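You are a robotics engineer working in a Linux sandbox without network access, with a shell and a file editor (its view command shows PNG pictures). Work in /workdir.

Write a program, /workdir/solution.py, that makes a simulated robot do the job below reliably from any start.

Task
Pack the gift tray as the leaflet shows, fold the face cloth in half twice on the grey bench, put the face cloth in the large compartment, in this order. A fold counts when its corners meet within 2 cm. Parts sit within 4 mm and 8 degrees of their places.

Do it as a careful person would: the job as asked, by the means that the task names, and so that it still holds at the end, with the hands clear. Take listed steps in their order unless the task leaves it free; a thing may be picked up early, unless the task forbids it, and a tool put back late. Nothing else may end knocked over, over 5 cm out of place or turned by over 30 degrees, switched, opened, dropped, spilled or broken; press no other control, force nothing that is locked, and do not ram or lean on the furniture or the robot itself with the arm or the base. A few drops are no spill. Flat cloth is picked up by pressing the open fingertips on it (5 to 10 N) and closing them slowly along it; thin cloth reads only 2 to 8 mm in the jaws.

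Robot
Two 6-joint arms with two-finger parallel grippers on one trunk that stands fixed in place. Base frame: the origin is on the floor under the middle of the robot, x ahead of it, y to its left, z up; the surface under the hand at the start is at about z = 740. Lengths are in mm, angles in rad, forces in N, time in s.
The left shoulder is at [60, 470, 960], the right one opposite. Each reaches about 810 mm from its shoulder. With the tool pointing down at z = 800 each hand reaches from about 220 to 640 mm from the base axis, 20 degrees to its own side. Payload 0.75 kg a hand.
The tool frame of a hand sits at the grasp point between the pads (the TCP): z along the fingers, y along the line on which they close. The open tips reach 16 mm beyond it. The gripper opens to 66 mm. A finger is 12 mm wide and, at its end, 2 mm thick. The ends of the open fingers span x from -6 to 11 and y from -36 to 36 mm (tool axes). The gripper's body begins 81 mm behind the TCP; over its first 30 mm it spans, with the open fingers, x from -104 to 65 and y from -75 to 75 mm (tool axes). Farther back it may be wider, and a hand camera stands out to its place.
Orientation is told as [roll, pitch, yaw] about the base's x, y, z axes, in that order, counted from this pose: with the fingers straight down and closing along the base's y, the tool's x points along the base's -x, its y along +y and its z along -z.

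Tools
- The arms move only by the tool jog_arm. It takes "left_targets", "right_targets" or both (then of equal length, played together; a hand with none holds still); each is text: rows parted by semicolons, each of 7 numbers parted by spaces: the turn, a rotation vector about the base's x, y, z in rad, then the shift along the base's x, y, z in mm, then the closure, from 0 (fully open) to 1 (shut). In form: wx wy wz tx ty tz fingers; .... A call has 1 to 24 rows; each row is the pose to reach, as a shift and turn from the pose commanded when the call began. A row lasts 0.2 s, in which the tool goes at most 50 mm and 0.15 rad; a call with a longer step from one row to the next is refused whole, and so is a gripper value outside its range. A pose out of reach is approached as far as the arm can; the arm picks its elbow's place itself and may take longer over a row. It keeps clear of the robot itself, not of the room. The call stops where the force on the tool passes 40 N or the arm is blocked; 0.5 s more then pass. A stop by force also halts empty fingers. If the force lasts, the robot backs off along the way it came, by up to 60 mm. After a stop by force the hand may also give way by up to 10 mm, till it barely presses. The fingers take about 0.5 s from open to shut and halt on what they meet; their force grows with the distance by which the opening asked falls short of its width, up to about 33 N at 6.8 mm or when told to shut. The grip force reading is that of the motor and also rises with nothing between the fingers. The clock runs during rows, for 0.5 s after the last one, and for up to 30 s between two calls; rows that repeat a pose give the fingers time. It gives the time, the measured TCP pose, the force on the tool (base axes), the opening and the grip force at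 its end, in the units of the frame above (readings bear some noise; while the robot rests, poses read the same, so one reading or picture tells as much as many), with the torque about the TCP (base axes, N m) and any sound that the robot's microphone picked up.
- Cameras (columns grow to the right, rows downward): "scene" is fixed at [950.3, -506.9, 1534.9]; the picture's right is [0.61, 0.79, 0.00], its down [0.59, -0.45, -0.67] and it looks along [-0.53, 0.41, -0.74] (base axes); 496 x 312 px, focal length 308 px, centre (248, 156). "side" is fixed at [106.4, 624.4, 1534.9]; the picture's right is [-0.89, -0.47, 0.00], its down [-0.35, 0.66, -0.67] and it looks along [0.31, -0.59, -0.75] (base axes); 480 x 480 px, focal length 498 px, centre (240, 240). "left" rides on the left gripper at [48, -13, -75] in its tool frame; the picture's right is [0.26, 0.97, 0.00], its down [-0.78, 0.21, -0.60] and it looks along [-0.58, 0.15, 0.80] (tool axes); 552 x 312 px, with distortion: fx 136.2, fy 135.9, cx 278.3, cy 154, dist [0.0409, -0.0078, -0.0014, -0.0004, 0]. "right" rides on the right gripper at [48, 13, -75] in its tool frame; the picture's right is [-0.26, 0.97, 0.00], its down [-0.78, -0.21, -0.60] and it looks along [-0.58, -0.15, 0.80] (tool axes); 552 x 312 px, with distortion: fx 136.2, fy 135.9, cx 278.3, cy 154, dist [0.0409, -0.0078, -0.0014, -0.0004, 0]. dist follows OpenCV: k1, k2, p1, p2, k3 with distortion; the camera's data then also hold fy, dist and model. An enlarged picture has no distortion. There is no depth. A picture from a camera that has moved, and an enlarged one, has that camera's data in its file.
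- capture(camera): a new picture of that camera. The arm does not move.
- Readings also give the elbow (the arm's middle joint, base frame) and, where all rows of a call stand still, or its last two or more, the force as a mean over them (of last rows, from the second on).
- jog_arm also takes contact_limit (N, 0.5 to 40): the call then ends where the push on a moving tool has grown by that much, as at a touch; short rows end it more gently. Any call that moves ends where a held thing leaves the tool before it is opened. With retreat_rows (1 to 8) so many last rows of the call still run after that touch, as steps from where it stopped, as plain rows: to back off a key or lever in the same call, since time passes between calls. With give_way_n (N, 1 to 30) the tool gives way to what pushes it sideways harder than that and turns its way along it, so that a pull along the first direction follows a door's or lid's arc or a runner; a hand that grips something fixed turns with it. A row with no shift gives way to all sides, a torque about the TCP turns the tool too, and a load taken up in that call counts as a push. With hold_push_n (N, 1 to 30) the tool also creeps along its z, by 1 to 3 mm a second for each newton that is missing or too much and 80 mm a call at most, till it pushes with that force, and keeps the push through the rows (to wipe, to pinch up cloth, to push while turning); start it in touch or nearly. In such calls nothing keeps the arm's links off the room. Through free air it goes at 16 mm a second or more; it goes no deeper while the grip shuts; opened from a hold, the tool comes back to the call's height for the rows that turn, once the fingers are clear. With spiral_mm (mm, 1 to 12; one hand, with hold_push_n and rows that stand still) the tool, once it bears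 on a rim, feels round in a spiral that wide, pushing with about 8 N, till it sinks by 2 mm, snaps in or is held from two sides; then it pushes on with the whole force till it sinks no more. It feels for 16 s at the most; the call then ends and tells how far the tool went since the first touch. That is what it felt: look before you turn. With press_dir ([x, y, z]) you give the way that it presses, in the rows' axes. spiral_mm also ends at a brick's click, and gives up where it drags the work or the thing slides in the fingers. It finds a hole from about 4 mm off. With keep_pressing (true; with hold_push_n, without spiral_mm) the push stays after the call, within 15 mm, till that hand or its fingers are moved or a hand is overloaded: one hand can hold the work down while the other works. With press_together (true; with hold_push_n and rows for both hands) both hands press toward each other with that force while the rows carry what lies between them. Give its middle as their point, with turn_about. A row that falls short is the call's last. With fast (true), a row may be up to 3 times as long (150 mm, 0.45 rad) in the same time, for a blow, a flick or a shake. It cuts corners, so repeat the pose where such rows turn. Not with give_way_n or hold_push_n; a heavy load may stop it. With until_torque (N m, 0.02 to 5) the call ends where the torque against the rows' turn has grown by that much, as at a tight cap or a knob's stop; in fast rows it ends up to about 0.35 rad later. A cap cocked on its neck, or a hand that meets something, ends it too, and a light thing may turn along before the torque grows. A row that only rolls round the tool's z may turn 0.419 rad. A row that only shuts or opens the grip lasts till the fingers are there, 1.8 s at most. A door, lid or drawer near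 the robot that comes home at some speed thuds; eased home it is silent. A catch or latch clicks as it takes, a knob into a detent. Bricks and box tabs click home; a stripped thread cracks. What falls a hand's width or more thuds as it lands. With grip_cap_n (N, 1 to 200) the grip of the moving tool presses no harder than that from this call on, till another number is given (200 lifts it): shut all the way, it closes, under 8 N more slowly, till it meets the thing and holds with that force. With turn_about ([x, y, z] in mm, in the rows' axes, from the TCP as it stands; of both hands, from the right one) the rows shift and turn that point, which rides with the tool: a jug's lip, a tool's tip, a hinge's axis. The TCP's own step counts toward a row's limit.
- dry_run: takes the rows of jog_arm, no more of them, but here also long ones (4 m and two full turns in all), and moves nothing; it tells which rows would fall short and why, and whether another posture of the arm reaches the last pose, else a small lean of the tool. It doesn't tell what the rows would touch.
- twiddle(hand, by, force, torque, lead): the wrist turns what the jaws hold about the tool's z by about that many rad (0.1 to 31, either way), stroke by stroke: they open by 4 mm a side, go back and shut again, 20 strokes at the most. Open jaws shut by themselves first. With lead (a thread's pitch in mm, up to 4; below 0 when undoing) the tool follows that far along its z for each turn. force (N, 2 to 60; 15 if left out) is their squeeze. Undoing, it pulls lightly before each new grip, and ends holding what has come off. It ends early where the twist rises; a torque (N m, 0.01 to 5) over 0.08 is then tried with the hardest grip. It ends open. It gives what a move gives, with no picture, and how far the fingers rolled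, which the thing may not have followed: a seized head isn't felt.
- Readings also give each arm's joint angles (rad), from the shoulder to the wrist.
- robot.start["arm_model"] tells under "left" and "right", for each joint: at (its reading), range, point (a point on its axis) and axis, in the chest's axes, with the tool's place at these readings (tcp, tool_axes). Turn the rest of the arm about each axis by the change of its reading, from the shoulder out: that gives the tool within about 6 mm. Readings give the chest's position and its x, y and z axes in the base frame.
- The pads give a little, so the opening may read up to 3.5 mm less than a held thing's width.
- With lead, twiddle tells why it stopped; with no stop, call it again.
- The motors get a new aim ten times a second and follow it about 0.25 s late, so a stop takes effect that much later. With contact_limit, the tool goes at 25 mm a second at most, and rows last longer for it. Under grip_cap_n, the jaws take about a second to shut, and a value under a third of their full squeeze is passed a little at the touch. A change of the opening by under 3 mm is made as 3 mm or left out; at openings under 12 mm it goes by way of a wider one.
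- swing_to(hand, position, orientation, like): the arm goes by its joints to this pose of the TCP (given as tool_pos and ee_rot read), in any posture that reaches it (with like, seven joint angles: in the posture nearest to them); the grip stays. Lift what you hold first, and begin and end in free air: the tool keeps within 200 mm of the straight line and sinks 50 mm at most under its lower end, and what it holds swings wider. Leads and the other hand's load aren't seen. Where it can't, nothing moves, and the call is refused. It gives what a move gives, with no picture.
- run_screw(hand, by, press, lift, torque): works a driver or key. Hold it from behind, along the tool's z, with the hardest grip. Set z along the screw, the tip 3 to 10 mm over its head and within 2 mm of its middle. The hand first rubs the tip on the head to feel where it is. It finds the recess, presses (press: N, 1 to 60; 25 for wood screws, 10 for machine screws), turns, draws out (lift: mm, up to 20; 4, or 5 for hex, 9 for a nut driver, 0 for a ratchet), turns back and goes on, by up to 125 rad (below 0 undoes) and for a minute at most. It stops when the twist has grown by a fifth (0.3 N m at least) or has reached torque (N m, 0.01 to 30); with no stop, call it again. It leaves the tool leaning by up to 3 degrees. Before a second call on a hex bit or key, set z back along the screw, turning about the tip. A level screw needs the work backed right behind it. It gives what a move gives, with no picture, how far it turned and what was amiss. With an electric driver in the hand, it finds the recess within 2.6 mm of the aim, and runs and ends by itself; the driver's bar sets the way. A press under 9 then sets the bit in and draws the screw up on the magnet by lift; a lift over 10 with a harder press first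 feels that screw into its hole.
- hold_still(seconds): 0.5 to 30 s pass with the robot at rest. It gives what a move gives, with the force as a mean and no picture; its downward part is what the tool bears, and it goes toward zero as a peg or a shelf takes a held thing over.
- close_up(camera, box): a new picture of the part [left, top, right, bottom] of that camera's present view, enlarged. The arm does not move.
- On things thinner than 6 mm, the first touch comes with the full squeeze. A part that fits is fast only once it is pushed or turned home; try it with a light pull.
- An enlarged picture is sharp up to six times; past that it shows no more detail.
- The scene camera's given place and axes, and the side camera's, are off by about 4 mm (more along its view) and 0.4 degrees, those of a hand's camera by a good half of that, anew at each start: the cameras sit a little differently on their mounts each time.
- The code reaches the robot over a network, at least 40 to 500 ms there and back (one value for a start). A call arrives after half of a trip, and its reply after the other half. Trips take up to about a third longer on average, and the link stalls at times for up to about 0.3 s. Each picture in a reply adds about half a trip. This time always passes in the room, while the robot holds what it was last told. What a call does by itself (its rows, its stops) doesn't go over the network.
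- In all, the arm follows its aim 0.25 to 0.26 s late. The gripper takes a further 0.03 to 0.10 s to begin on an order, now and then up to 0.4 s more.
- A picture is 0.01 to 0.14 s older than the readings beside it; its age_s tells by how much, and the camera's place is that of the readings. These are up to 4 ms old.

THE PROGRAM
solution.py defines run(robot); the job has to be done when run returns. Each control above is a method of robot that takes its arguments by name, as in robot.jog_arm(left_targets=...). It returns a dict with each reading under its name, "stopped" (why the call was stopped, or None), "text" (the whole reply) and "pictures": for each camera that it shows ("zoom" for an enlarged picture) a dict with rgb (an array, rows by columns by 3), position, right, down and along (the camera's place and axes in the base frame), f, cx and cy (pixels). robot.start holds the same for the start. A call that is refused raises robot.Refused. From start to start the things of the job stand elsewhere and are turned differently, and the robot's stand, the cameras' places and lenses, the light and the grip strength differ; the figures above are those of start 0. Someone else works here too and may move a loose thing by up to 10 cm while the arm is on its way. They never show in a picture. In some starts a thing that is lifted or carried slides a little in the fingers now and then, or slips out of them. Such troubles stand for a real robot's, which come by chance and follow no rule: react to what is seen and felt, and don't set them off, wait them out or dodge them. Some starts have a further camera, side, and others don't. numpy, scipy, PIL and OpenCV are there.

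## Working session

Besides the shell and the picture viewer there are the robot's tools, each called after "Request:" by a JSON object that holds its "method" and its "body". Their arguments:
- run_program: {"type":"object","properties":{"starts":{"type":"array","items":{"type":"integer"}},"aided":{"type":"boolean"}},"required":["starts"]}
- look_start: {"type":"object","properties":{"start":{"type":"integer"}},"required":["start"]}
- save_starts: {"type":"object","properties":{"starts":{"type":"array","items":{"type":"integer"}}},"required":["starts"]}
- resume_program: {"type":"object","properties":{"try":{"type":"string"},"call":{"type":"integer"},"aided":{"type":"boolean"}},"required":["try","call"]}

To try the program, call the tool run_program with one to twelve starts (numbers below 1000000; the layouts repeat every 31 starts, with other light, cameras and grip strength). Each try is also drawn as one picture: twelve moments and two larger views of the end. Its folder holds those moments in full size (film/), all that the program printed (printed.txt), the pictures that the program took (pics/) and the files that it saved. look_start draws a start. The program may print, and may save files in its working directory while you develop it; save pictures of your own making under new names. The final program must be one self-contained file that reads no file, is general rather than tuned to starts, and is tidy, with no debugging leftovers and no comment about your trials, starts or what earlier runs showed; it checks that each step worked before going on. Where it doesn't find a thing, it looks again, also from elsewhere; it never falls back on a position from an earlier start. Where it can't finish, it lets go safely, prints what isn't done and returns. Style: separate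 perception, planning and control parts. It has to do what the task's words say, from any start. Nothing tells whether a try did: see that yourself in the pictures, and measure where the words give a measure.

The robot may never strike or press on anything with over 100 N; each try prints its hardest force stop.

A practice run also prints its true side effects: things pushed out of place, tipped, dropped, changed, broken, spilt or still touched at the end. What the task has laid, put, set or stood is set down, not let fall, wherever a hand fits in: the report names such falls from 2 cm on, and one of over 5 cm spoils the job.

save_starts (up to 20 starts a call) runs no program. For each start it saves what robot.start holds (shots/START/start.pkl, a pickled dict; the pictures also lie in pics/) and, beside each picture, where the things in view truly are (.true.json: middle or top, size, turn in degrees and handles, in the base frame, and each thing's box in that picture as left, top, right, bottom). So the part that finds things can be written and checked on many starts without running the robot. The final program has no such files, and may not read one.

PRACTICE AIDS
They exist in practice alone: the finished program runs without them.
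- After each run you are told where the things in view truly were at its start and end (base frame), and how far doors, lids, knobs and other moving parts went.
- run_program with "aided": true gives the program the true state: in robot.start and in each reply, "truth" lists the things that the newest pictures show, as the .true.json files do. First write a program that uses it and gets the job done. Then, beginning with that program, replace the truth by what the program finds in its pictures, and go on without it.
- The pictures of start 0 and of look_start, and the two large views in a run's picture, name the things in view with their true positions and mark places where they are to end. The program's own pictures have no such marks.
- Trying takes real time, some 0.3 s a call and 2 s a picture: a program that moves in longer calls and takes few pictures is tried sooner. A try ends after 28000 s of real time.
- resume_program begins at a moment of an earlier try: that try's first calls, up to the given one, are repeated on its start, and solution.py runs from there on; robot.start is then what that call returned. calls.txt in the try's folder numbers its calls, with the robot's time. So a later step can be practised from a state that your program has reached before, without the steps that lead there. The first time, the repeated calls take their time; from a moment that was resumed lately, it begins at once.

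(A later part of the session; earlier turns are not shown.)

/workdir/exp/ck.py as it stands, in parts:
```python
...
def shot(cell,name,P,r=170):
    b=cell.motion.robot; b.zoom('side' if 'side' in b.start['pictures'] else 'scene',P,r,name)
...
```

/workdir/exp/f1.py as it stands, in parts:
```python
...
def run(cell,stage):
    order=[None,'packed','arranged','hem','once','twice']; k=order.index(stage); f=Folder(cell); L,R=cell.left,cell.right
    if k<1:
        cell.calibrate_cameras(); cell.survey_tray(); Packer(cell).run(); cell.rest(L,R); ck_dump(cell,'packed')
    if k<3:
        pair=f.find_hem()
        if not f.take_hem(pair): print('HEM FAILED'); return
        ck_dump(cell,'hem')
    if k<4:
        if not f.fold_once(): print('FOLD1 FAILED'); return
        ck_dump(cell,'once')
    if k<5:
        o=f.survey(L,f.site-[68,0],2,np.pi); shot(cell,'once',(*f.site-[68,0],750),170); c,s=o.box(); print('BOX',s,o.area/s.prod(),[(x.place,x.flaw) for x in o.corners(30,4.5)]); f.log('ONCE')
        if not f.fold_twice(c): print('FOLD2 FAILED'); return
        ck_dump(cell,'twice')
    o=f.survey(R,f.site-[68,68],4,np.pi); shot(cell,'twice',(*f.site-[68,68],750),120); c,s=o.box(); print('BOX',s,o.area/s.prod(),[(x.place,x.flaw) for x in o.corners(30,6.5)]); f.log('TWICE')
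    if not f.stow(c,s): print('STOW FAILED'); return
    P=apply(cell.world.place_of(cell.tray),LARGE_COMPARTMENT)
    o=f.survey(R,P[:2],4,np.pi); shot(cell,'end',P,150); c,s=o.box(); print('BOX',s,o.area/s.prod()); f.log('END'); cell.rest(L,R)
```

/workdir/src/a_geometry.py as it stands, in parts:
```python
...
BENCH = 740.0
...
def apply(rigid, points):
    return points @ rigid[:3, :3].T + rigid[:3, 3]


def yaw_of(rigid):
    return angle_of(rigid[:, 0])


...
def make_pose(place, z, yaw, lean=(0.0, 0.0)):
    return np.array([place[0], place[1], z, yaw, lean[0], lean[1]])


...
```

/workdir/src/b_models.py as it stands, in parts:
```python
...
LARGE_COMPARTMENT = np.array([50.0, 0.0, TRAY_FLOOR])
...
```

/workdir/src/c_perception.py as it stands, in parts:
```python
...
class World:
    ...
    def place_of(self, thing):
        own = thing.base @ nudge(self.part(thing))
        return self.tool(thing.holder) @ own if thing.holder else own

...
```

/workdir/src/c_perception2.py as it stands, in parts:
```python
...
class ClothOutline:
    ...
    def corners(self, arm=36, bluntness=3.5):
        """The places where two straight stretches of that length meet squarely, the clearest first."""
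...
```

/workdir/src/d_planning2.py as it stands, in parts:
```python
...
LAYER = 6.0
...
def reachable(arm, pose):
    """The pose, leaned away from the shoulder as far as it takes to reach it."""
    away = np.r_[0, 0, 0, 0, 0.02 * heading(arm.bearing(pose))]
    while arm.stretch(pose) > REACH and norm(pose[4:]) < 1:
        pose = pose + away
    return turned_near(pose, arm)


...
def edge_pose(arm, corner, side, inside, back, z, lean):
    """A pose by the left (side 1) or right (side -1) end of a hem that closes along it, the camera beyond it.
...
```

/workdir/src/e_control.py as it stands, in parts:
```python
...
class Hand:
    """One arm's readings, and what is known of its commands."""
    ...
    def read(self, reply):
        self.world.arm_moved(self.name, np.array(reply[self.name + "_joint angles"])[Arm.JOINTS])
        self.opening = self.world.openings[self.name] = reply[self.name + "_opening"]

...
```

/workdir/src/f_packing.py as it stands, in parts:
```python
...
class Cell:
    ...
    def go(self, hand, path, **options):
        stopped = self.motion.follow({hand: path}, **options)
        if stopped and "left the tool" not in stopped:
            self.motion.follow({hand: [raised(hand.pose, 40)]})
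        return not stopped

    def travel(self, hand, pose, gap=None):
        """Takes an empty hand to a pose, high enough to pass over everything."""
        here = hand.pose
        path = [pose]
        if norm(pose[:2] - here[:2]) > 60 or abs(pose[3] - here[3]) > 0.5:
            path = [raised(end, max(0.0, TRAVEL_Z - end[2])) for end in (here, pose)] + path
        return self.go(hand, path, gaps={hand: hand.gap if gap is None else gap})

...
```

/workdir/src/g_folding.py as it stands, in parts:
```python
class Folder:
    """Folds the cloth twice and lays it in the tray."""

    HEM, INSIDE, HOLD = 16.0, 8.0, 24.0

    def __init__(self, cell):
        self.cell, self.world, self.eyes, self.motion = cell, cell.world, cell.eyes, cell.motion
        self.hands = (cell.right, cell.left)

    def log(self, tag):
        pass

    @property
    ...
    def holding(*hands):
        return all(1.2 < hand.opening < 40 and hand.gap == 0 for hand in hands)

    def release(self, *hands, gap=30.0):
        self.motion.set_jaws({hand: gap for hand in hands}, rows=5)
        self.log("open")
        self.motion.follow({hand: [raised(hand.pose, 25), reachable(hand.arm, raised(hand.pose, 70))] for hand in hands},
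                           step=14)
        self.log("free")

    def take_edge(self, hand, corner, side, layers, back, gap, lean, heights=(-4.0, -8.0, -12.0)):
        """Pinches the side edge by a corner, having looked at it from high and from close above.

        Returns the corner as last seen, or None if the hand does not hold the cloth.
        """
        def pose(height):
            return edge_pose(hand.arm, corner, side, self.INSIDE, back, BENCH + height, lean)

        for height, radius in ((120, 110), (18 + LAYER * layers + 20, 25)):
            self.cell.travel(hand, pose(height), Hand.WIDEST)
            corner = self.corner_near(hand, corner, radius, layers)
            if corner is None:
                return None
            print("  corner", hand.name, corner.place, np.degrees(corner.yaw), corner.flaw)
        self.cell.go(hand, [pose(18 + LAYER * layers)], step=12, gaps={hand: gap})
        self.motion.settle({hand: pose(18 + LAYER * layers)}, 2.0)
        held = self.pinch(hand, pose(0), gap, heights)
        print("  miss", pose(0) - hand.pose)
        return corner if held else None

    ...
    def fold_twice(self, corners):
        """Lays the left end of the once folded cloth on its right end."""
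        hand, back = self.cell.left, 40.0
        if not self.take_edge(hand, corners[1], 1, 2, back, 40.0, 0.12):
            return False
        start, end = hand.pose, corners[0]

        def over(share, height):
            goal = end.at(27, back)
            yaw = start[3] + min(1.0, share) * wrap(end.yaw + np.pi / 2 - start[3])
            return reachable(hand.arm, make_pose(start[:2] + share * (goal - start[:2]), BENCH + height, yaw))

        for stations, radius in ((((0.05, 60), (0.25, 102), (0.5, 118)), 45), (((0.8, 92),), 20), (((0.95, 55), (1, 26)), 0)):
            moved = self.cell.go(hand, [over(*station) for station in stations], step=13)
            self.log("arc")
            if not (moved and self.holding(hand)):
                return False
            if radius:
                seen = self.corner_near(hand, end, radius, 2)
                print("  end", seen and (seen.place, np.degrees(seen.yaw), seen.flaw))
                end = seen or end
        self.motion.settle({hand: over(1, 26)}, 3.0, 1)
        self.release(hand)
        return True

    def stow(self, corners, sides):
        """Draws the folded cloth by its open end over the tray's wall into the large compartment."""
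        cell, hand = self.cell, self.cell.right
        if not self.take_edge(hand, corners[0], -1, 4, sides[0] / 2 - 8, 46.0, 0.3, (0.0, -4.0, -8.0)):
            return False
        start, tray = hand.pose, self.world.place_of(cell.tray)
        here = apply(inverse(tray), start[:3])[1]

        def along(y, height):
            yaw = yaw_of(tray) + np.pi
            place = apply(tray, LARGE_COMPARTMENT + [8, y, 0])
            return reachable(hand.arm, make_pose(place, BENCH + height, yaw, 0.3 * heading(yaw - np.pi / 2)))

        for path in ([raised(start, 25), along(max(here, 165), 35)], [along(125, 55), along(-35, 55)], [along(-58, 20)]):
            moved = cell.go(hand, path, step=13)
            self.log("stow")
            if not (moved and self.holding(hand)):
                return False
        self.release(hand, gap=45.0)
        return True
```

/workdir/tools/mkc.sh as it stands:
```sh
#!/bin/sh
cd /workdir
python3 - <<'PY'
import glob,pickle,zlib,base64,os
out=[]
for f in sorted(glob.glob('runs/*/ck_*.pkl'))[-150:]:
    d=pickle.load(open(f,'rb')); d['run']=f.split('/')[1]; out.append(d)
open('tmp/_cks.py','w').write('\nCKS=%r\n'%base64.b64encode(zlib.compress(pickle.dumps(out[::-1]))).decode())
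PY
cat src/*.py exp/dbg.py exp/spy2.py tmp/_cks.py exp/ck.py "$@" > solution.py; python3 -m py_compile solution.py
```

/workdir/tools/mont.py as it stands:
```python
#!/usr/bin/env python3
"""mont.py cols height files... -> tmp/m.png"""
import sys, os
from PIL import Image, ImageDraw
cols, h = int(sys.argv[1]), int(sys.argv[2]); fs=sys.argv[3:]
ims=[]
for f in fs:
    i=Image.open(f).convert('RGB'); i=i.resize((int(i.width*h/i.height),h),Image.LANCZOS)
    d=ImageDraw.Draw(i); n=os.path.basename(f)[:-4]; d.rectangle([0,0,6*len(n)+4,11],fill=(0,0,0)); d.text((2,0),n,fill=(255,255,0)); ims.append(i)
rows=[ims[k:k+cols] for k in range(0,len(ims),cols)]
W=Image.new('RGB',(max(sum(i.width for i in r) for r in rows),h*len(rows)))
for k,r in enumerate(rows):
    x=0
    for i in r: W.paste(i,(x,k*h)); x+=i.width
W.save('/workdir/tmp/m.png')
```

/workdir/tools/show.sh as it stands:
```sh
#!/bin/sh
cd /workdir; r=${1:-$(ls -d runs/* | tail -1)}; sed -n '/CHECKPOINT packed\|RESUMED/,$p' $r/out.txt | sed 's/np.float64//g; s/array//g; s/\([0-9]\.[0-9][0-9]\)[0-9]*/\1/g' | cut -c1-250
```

View /workdir/tmp/m.png

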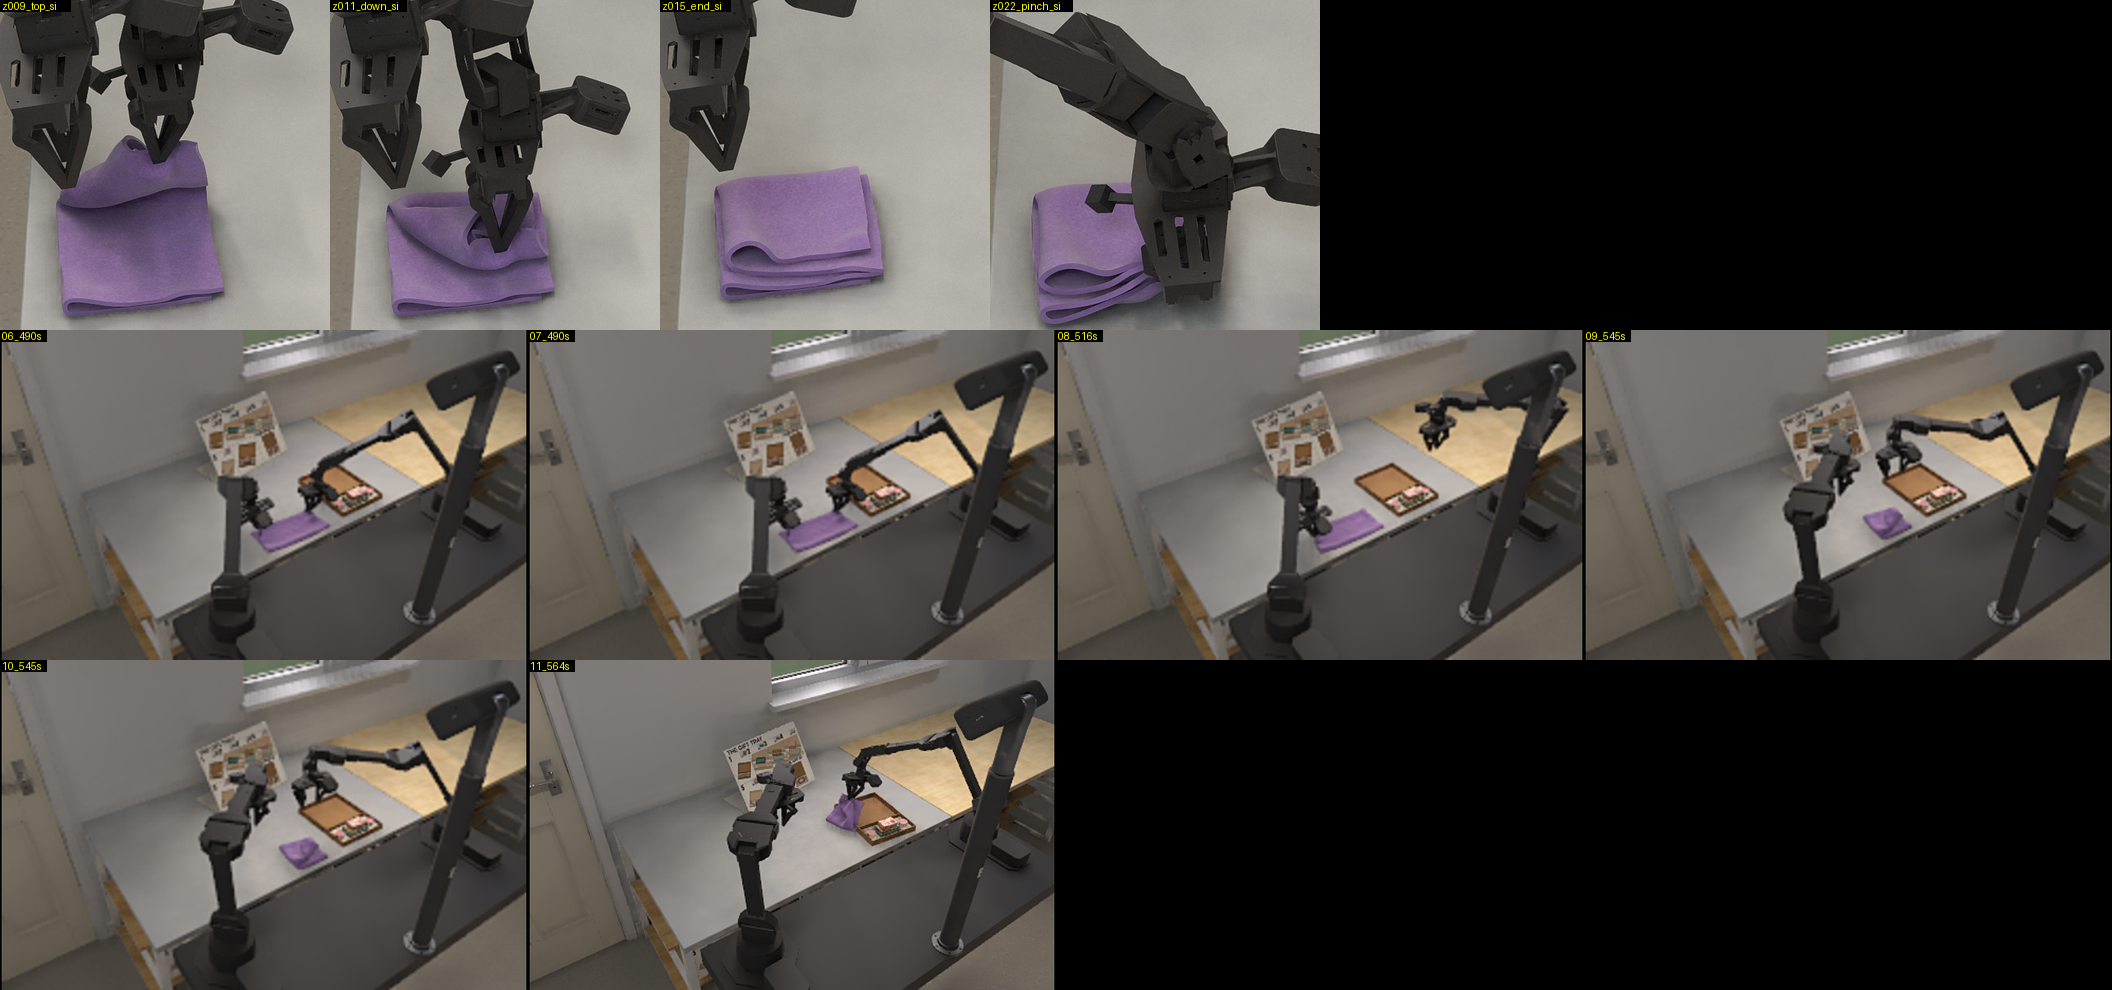

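```bash
cd /workdir && python3 - <<'EOF'
p='/workdir/src/g_folding.py'; s=open(p).read()
s=s.replace("hand, back = self.cell.left, 40.0","hand, back = self.cell.left, self.BACK2")
s=s.replace("HEM, INSIDE, HOLD = 16.0, 8.0, 24.0","HEM, INSIDE, HOLD = 16.0, 8.0, 24.0\n    BACK2, BACK3 = 68.0, 80.0")
a=s.index('    def stow')
s=s[:a]+'''    def stow(self, corners, sides):
        """Lifts the folded cloth by its open end and lays it in the large compartment."""
        cell, hand = self.cell, self.cell.right
        if not self.take_edge(hand, corners[3], 1, 4, self.BACK3, 46.0, 0.3, (0.0, -4.0, -8.0)):
            return False
        start, tray = hand.pose, self.world.place_of(cell.tray)

        def over(y, height):
            place = apply(tray, LARGE_COMPARTMENT + [self.BACK3 - sides[0] / 2, y, 0])
            return reachable(hand.arm, make_pose(place, BENCH + height, yaw_of(tray), 0.3 * tray[:2, 1]))

        lifted = [reachable(hand.arm, make_pose(start[:2] + [0, y], BENCH + height, start[3], start[4:]))
                  for y, height in ((12, 60), (45, 125), (55, 185))]
        for path, step in ((lifted, 15), ([over(45, 185)], 22), ([over(40, 140), over(-5, 95), over(-45, 50), over(-55, 20)], 12)):
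            moved = cell.go(hand, path, step=step)
            self.log("stow")
            if not (moved and self.holding(hand)):
                return False
        self.release(hand, gap=45.0)
        return True
'''
open(p,'w').write(s)
p='/workdir/exp/f1.py'; s=open(p).read()
s=s.replace("f.site-[68,68],4,np.pi","f.site-[68,68],4,0.").replace("P[:2],4,np.pi","P[:2],4,0.")
s+='''
_log=Folder.log
def _log2(s,tag):
    _log(s,tag)
    if tag in('arc','stow'): h=s.cell.left if tag=='arc' else s.cell.right; shot(s.cell,tag,h.pose[:3]*[1,1,0]+[0,0,790],150)
Folder.log=_log2
'''
open(p,'w').write(s)
EOF
tools/mkc.sh exp/f1.py
```

```text
(no output)
```

Request:
{"method": "resume_program", "body": {"try": "021_start14", "call": 392, "aided": true}}

```text
start 14: the program ran to its end; ended at 508 s after 9 calls; force stops 0; side effects: none; picture: runs/022_start14/film.png
truly, at the start (base frame, mm): soap dish middle [422.0, 76.0, 749.0], turned -70.0 degrees; slatted rack middle [348.0, 407.0, 751.0], turned -141.0 degrees; guest soap middle [583.0, 315.0, 751.0], turned 39.0 degrees; tea light middle [414.0, 229.0, 752.0], turned -108.0 degrees; tea light middle [451.0, 541.0, 752.0], turned 50.0 degrees; face cloth middle [582.0, 5.0, 763.0], its own corners [[588.0, 81.0, 746.0], [537.0, -3.0, 743.0], [613.0, -132.0, 743.0], [651.0, 85.0, 744.0]], 31% lying open; grey bench top [682.0, -2.0, 740.0], turned -90.0 degrees; large compartment top [527.0, -302.0, 744.0], turned -90.0 degrees; gift tray middle [477.0, -302.0, 754.0], turned -90.0 degrees
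truly, at the end (base frame, mm): soap dish middle [372.0, -302.0, 753.0], turned -90.0 degrees; slatted rack middle [374.0, -301.0, 759.0], turned 90.0 degrees; guest soap middle [373.0, -302.0, 782.0], turned -90.0 degrees; tea light middle [373.0, -382.0, 756.0], turned -140.0 degrees; tea light middle [374.0, -221.0, 756.0], turned -9.0 degrees; face cloth middle [375.0, 27.0, 746.0], its own corners [[449.0, 164.0, 744.0], [430.0, -109.0, 743.0], [432.0, -116.0, 751.0], [449.0, 156.0, 758.0]], 51% lying open; grey bench top [682.0, -2.0, 740.0], turned -90.0 degrees; large compartment top [517.0, -301.0, 744.0], turned -90.0 degrees; gift tray middle [467.0, -301.0, 754.0], turned -90.0 degrees
```

```bash
cd /workdir; r=$(ls -d runs/* | tail -1); tools/show.sh; python3 tools/mont.py 5 330 $r/z*.png $(ls $r/o*.jpg | tail -1)
```

```text
RESUMED 021_start14 once 495.1 495.1
BOX [141.06 285.21] 0.96 [(([ 435.18, -114.22]), (0.51)), (([310.56, 176.26]), (0.52)), (([ 296.45, -109.17]), (1.03))]
ONCE     n5 t504 [[449, 164, 744], [430, -109, 743], [432, -116, 751], [449, 156, 758]] 0.51 758.0 | l [369.8  37.9 990.7] o65.6 Fz-5 | r [ 299.6 -290.1 1032.6] o29.8 Fz2
  corner left [451.15 166.28] 177.99 0.37
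FOLD2 FAILED
real 21 sim 508
```

View /workdir/tmp/m.png

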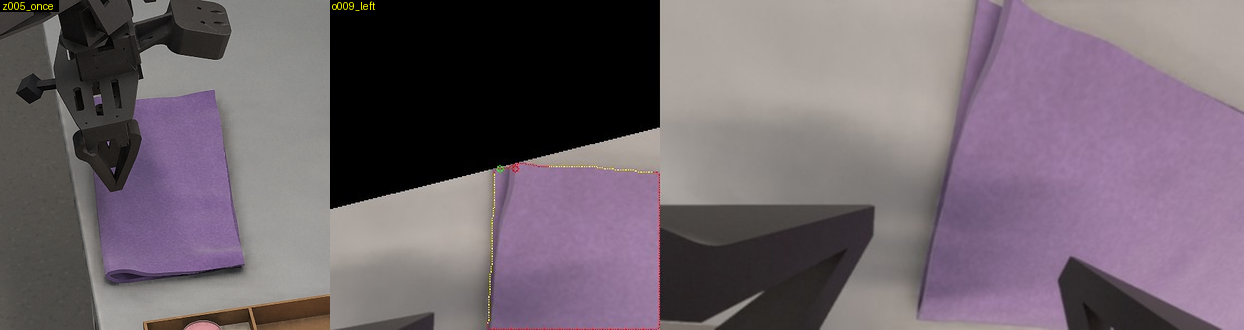

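```bash
cd /workdir && python3 - <<'EOF'
p='/workdir/src/g_folding.py'; s=open(p).read()
s=s.replace('''        def pose(height):
            return edge_pose(hand.arm, corner, side, self.INSIDE, back, BENCH + height, lean)

        for height, radius in ((120, 110), (18 + LAYER * layers + 20, 25)):
            self.cell.travel(hand, pose(height), Hand.WIDEST)''','''        def pose(height, back=back):
            return edge_pose(hand.arm, corner, side, self.INSIDE, back, BENCH + height, lean)

        for height, radius in ((120, 110), (18 + LAYER * layers + 20, 25)):
            self.cell.travel(hand, pose(height, min(back, 25)), Hand.WIDEST)''')
s=s.replace('''[pose(18 + LAYER * layers)], step=12, gaps''','''[pose(30 + LAYER * layers), pose(18 + LAYER * layers)], step=12, gaps''')
open(p,'w').write(s)
EOF
tools/mkc.sh exp/f1.py
```

```text
(no output)
```

Request:
{"method": "resume_program", "body": {"try": "021_start14", "call": 392, "aided": true}}

```text
start 14: the program ran to its end; ended at 578 s after 52 calls; force stops 0; side effects: none; picture: runs/023_start14/film.png
truly, at the start (base frame, mm): soap dish middle [422.0, 76.0, 749.0], turned -70.0 degrees; slatted rack middle [348.0, 407.0, 751.0], turned -141.0 degrees; guest soap middle [583.0, 315.0, 751.0], turned 39.0 degrees; tea light middle [414.0, 229.0, 752.0], turned -108.0 degrees; tea light middle [451.0, 541.0, 752.0], turned 50.0 degrees; face cloth middle [582.0, 5.0, 763.0], its own corners [[588.0, 81.0, 746.0], [537.0, -3.0, 743.0], [613.0, -132.0, 743.0], [651.0, 85.0, 744.0]], 31% lying open; grey bench top [682.0, -2.0, 740.0], turned -90.0 degrees; large compartment top [527.0, -302.0, 744.0], turned -90.0 degrees; gift tray middle [477.0, -302.0, 754.0],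 turned -90.0 degrees
truly, at the end (base frame, mm): soap dish middle [372.0, -302.0, 753.0], turned -90.0 degrees; slatted rack middle [374.0, -301.0, 759.0], turned 90.0 degrees; guest soap middle [373.0, -302.0, 782.0], turned -90.0 degrees; tea light middle [373.0, -382.0, 756.0], turned -140.0 degrees; tea light middle [374.0, -221.0, 756.0], turned -9.0 degrees; face cloth middle [518.0, -317.0, 758.0], its own corners [[579.0, -358.0, 776.0], [571.0, -396.0, 747.0], [581.0, -380.0, 772.0], [586.0, -375.0, 775.0]], 27% lying open; grey bench top [682.0, -2.0, 740.0], turned -90.0 degrees; large compartment top [517.0, -301.0, 744.0], turned -90.0 degrees; gift tray middle [467.0, -301.0, 754.0], turned -90.0 degrees
```

```bash
cd /workdir; r=$(ls -d runs/* | tail -1); tools/show.sh; python3 tools/mont.py 5 330 $r/z*.png $(ls $r/o*.jpg | tail -1)
```

```text
RESUMED 021_start14 once 495.1 495.1
BOX [141.06 285.24] 0.96 [(([ 435.23, -114.25]), (0.46)), (([310.52, 176.46]), (0.57)), (([ 296.46, -109.01]), (0.88))]
ONCE     n5 t504 [[449, 164, 744], [430, -109, 743], [432, -116, 751], [449, 156, 758]] 0.51 758.0 | l [369.8  37.9 990.7] o65.6 Fz-5 | r [ 299.6 -290.1 1032.6] o29.8 Fz2
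  corner left [450.32 165.93] 178.15 0.14
  corner left [450.85 165.4 ] 177.00 0.12
down     n12 t513 [[452, 161, 744], [430, -109, 743], [432, -116, 751], [452, 153, 757]] 0.51 760.0 | l [385.7 159.3 740.5] o39.8 Fz9 | r [ 299.4 -290.9 1032.9] o29.8 Fz-0
pinched  n14 t521 [[440, 172, 750], [432, -100, 743], [433, -106, 751], [444, 157, 772]] 0.49 772.0 | l [389.2 155.6 742.4] o6.0 Fz10 | r [ 298.9 -291.3 1032.9] o29.8 Fz1
  miss [-6.63  5.33 -2.36  0.   -0.01  0.02]
arc      n15 t524 [[420, 80, 852], [432, -100, 743], [433, -105, 751], [439, 24, 872]] 0.31 872.0 | l [380.3  39.  855.4] o5.3 Fz-0 | r [ 298.8 -291.3 1033.5] o29.8 Fz0
  end (([ 435.85, -105.99]), (82.86), (0.52))
arc      n18 t527 [[421, 9, 832], [432, -100, 743], [433, -105, 751], [429, -53, 844]] 0.28 849.0 | l [374.3 -25.3 830.4] o5.3 Fz-1 | r [ 298.8 -291.3 1033.5] o29.8 Fz0
  end None
arc      n21 t529 [[421, -71, 793], [432, -100, 743], [433, -106, 751], [426, -99, 783]] 0.26 793.0 SPREAD 37 | l [372.6 -69.8 765. ] o5.3 Fz2 | r [ 298.8 -291.3 1033.5] o29.8 Fz0
open     n23 t532 [[429, -92, 768], [432, -100, 743], [433, -105, 751], [430, -106, 762]] 0.27 782.0 SPREAD 14 | l [373.  -70.4 767.4] o29.8 Fz-0 | r [ 298.7 -291.4 1033.8] o29.8 Fz1
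free     n24 t534 [[431, -93, 763], [432, -100, 743], [433, -106, 748], [435, -106, 753]] 0.27 777.0 SPREAD 14 | l [371.7 -68.5 824.3] o29.8 Fz-2 | r [ 298.7 -291.4 1033.8] o29.8 Fz0
CHECKPOINT twice own call 25 t 535.0
BOX [143.46 146.98] 0.96 [(([297.62, -89.82]), (0.18)), (([ 438.32, -104.8 ]), (0.32)), (([455.34,  37.93]), (0.54)), (([311.79,  43.6 ]), (0.81))]
TWICE    n30 t545 [[431, -93, 763], [432, -100, 743], [433, -106, 748], [435, -106, 753]] 0.27 777.0 SPREAD 14 | l [ 304.8  245.4 1039.6] o29.8 Fz1 | r [382.2 -39.9 981.2] o66.0 Fz-4
  corner right [297.66 -89.41] -3.88 0.25
  corner right [297.65 -89.57] -3.33 0.15
down     n38 t554 [[432, -89, 763], [434, -97, 743], [435, -102, 748], [436, -103, 754]] 0.26 776.0 SPREAD 15 | l [ 304.2  247.1 1039.7] o29.8 Fz-0 | r [380.3 -83.  748.6] o46.9 Fz16
pinched  n40 t557 [[429, -94, 771], [427, -104, 743], [435, -108, 757], [434, -109, 765]] 0.24 776.0 SPREAD 16 | l [ 304.   247.2 1039.4] o29.8 Fz0 | r [383.7 -76.1 749.3] o10.9 Fz9
  miss [ -5.74 -10.11  -9.26  -0.01  -0.02  -0.03]
stow     n41 t561 [[437, -21, 938], [407, -67, 901], [444, -35, 932], [446, -34, 942]] 0.11 943.0 SPREAD 55 | l [ 303.9  247.4 1040. ] o29.8 Fz0 | r [384.4 -20.6 917.9] o9.2 Fz-4
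stow     n43 t564 [[579, -251, 950], [550, -298, 914], [586, -264, 944], [588, -264, 954]] 0.11 955.0 SPREAD 55 | l [ 303.9  248.  1040. ] o29.8 Fz0 | r [ 529.4 -250.5  933.9] o9.2 Fz-1
stow     n45 t569 [[577, -358, 783], [557, -391, 751], [584, -369, 776], [585, -371, 785]] 0.25 786.0 SPREAD 39 | l [ 303.8  248.1 1040.3] o29.8 Fz0 | r [ 532.2 -348.5  763.8] o9.2 Fz6
open     n47 t572 [[576, -350, 785], [567, -395, 747], [583, -362, 779], [584, -365, 789]] 0.27 789.0 SPREAD 46 | l [ 303.8  248.1 1040.3] o29.8 Fz-0 | r [ 530.1 -351.   758.8] o44.9 Fz2
free     n48 t573 [[579, -358, 776], [571, -396, 747], [581, -380, 772], [586, -375, 775]] 0.27 788.0 SPREAD 39 | l [ 303.7  248.2 1041. ] o29.8 Fz0 | r [ 529.4 -351.7  824.8] o44.9 Fz-5
BOX [146.21 151.03] 0.95
END      n51 t575 [[579, -358, 776], [571, -396, 747], [581, -380, 772], [586, -375, 775]] 0.27 788.0 SPREAD 39 | l [ 303.7  248.2 1041. ] o29.8 Fz-0 | r [ 532.5 -295.9  994.6] o65.8 Fz-4
real 246 sim 578
```

View /workdir/tmp/m.png

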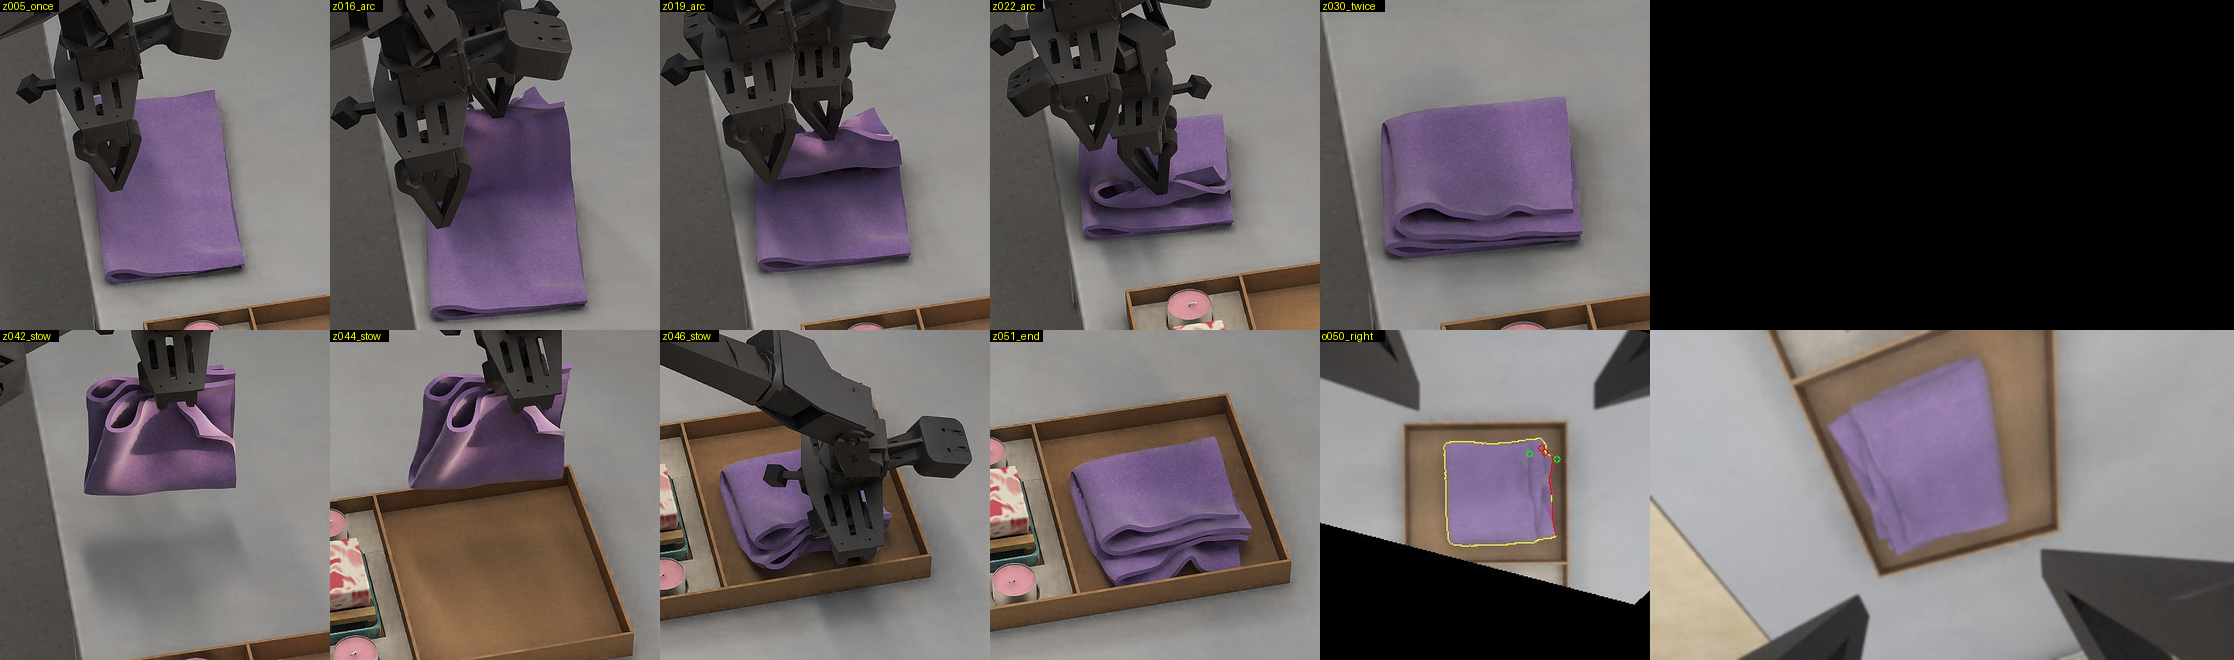

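```bash
cd /workdir && for r in 014 015 016; do echo == $r; cat runs/${r}_start15/out.txt | cut -c1-200 | tail -14; done; python3 tools/mont.py 4 400 runs/017_start15/z0{22,24,27,31}*.png runs/016_start15/z*.png
```

```text
== 014
start     n1 t372 [[377, 161, 743], [395, -111, 743], [406, -108, 749], [381, 160, 749]] 0.49 764.0 | l [ 301.2  248.3 1029.3] o29.8 Fz-3 | r [ 299.1 -289.2 1027.1] o29.8 Fz1
pinch dn  n6 t379 [[380, 156, 743], [395, -111, 743], [406, -108, 749], [387, 154, 750]] 0.49 762.0 | l [339.8 138.8 742.9] o47.7 Fz9 | r [ 298.2 -290.8 1027. ] o29.8 Fz-0
   lateral [ 4.59 -4.19  8.94  0.01  0.01 -0.02]
pinch     n8 t382 [[373, 158, 751], [395, -104, 743], [407, -101, 749], [388, 151, 772]] 0.48 773.0 | l [341.  136.3 743.4] o7.1 Fz9 | r [ 298.2 -290.8 1027. ] o29.8 Fz-0
top       n9 t386 [[381, 43, 871], [396, -99, 743], [407, -96, 749], [397, 20, 896]] 0.29 896.0 | l [345.7  22.9 864.8] o6.7 Fz-0 | r [ 297.8 -291.1 1026.6] o29.8 Fz0
over      n10 t388 [[385, -54, 820], [396, -99, 743], [407, -96, 749], [403, -76, 846]] 0.22 847.0 | l [350.  -73.1 818.1] o6.5 Fz4 | r [ 297.5 -291.4 1026.6] o29.8 Fz-0
down      n12 t390 [[391, -81, 766], [396, -99, 742], [407, -96, 749], [407, -104, 796]] 0.22 797.0 | l [354.6 -97.6 766.1] o6.5 Fz3 | r [ 297.4 -291.5 1027.2] o29.8 Fz0
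open      n15 t392 [[399, -86, 770], [396, -96, 742], [407, -92, 748], [408, -129, 785]] 0.23 796.0 | l [354.5 -98.7 763.2] o29.6 Fz2 | r [ 297.4 -291.5 1027.2] o29.8 Fz-0
free      n16 t394 [[395, -136, 749], [395, -94, 743], [406, -90, 748], [402, -151, 743]] 0.29 772.0 | l [354.2 -95.  811.8] o29.6 Fz-3 | r [ 297.4 -291.5 1027.2] o29.8 Fz0
end       n20 t398 [[395, -136, 749], [395, -94, 743], [406, -90, 748], [402, -151, 743]] 0.29 773.0 | l [ 304.4  247.6 1042.1] o29.6 Fz2 | r [ 297.3 -291.6 1027.8] o29.8 Fz-1
real 61 sim 398
== 015
NOTE 18 right hand out of reach, approached as far as the arm can: row 1 (row 1: the arm would meet the other arm; short by 16.0 mm and 0.122 rad)
NOTE 19 right hand out of reach, approached as far as the arm can: row 1 (row 1: the arm would meet the other arm; short by 16.0 mm and 0.122 rad)
NOTE 20 right hand out of reach, approached as far as the arm can: row 1 (row 1: the arm would meet the other arm; short by 4.0 mm and 0.035 rad)
NOTE 21 right hand out of reach, approached as far as the arm can: row 1 (row 1: the arm would meet the other arm; short by 5.0 mm and 0.035 rad)
pinch dn  n21 t413 [[395, -136, 749], [395, -94, 743], [406, -90, 748], [402, -151, 743]] 0.29 773.0 | l [354.5 -97.5 821.6] o29.6 Fz-1 | r [ 342.1 -196.4  902. ] o61.9 Fz1
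   lateral [-15.37 -96.64 165.99   1.22   0.02   0.02]
pinch     n23 t416 [[395, -136, 749], [395, -94, 743], [406, -90, 748], [402, -151, 743]] 0.29 773.0 | l [354.5 -97.5 821.6] o29.6 Fz-3 | r [ 342.1 -196.4  902. ] o0.0 Fz1
hang      n25 t421 [[395, -136, 749], [395, -94, 743], [406, -90, 748], [402, -151, 743]] 0.29 773.0 | l [354.8 -98.  824.2] o29.6 Fz-2 | r [ 327.  -250.8 1104.6] o0.0 Fz-6
above     n28 t428 [[395, -136, 749], [395, -94, 743], [406, -90, 748], [402, -151, 743]] 0.29 773.0 | l [354.9 -98.1 824.8] o29.6 Fz-2 | r [ 494.2 -287.7  912.1] o0.0 Fz-1
laid      n29 t432 [[395, -136, 749], [395, -94, 743], [406, -90, 748], [402, -151, 743]] 0.29 773.0 | l [355.  -98.3 826.1] o29.6 Fz-1 | r [ 489.1 -401.9  762.1] o0.0 Fz3
open      n31 t434 [[395, -136, 749], [395, -94, 743], [406, -90, 748], [402, -151, 743]] 0.29 773.0 | l [355.  -98.3 826.1] o29.6 Fz-1 | r [ 489.2 -402.2  761. ] o44.7 Fz2
free      n32 t436 [[395, -136, 749], [395, -94, 743], [406, -90, 748], [402, -151, 743]] 0.29 773.0 | l [355.  -98.3 826.1] o29.6 Fz-0 | r [ 487.8 -402.4  827.3] o44.7 Fz-5
end       n35 t439 [[395, -136, 749], [395, -94, 743], [406, -90, 748], [402, -151, 743]] 0.29 773.0 | l [354.9 -98.2 827.3] o29.6 Fz-1
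real 42 sim 439
== 016
push      n7 t409 [[397, -111, 749], [396, -70, 743], [407, -63, 748], [401, -116, 743]] 0.28 773.0 | l [ 303.4  247.5 1051.5] o29.6 Fz0 | r [ 355.5 -121.   740.8] o50.0 Fz3
push      n8 t410 [[395, -94, 750], [393, -53, 743], [404, -45, 748], [400, -99, 743]] 0.28 773.0 | l [ 303.7  247.8 1051.6] o29.6 Fz1 | r [ 353.6 -104.2  740.9] o50.0 Fz2
push      n9 t411 [[397, -81, 750], [393, -40, 743], [404, -31, 748], [401, -87, 743]] 0.27 773.0 | l [ 303.7  247.8 1051.6] o29.6 Fz0 | r [354.9 -92.9 741.4] o50.0 Fz2
pushed    n11 t413 [[400, -80, 749], [393, -40, 743], [403, -32, 748], [404, -93, 743]] 0.29 772.0 | l [ 303.7  247.8 1051.9] o29.6 Fz-0 | r [ 353.9 -107.9  785.1] o50.0 Fz-4
pinch dn  n15 t420 [[402, -74, 756], [394, -36, 743], [405, -27, 753], [408, -87, 743]] 0.28 772.0 | l [ 302.9  248.6 1051.9] o29.6 Fz-0 | r [361.4 -38.8 749.4] o61.3 Fz18
   lateral [ 3.36  4.48 13.42 -0.    0.02  0.02]
pinch     n17 t425 [[400, -58, 753], [391, -42, 747], [401, -42, 755], [403, -73, 743]] 0.24 775.0 | l [ 302.9  248.6 1051.9] o29.6 Fz-1 | r [360.1 -34.2 749.5] o15.5 Fz17
hang      n19 t428 [[399, -17, 920], [391, -1, 915], [401, 1, 923], [408, -22, 897]] 0.14 943.0 | l [ 302.8  248.7 1052.5] o29.6 Fz-0 | r [359.5   4.9 917.4] o13.2 Fz-4
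above     n21 t432 [[530, -309, 932], [522, -293, 927], [532, -291, 935], [538, -314, 909]] 0.15 956.0 | l [ 302.8  248.7 1052.5] o29.6 Fz-0 | r [ 491.8 -288.4  930.4] o13.2 Fz-3
laid      n22 t437 [[530, -421, 770], [522, -405, 765], [531, -402, 773], [534, -432, 751]] 0.22 794.0 | l [ 302.7  248.8 1053.2] o29.6 Fz-0 | r [ 491.2 -401.2  766.9] o13.2 Fz4
open      n24 t440 [[531, -428, 772], [522, -406, 767], [531, -402, 776], [531, -439, 749]] 0.23 792.0 | l [ 302.7  248.8 1053.2] o29.6 Fz0 | r [ 491.1 -400.5  766.9] o44.5 Fz-0
free      n25 t442 [[528, -437, 777], [519, -419, 766], [529, -416, 779], [530, -441, 749]] 0.23 795.0 | l [ 302.7  248.8 1053.2] o29.6 Fz-0 | r [ 488.5 -400.9  830.6] o44.7 Fz-4
end       n28 t444 [[528, -437, 777], [519, -419, 766], [529, -416, 779], [530, -441, 749]] 0.23 795.0 | l [ 302.6  248.9 1053.5] o29.6 Fz-1
real 151 sim 444
```

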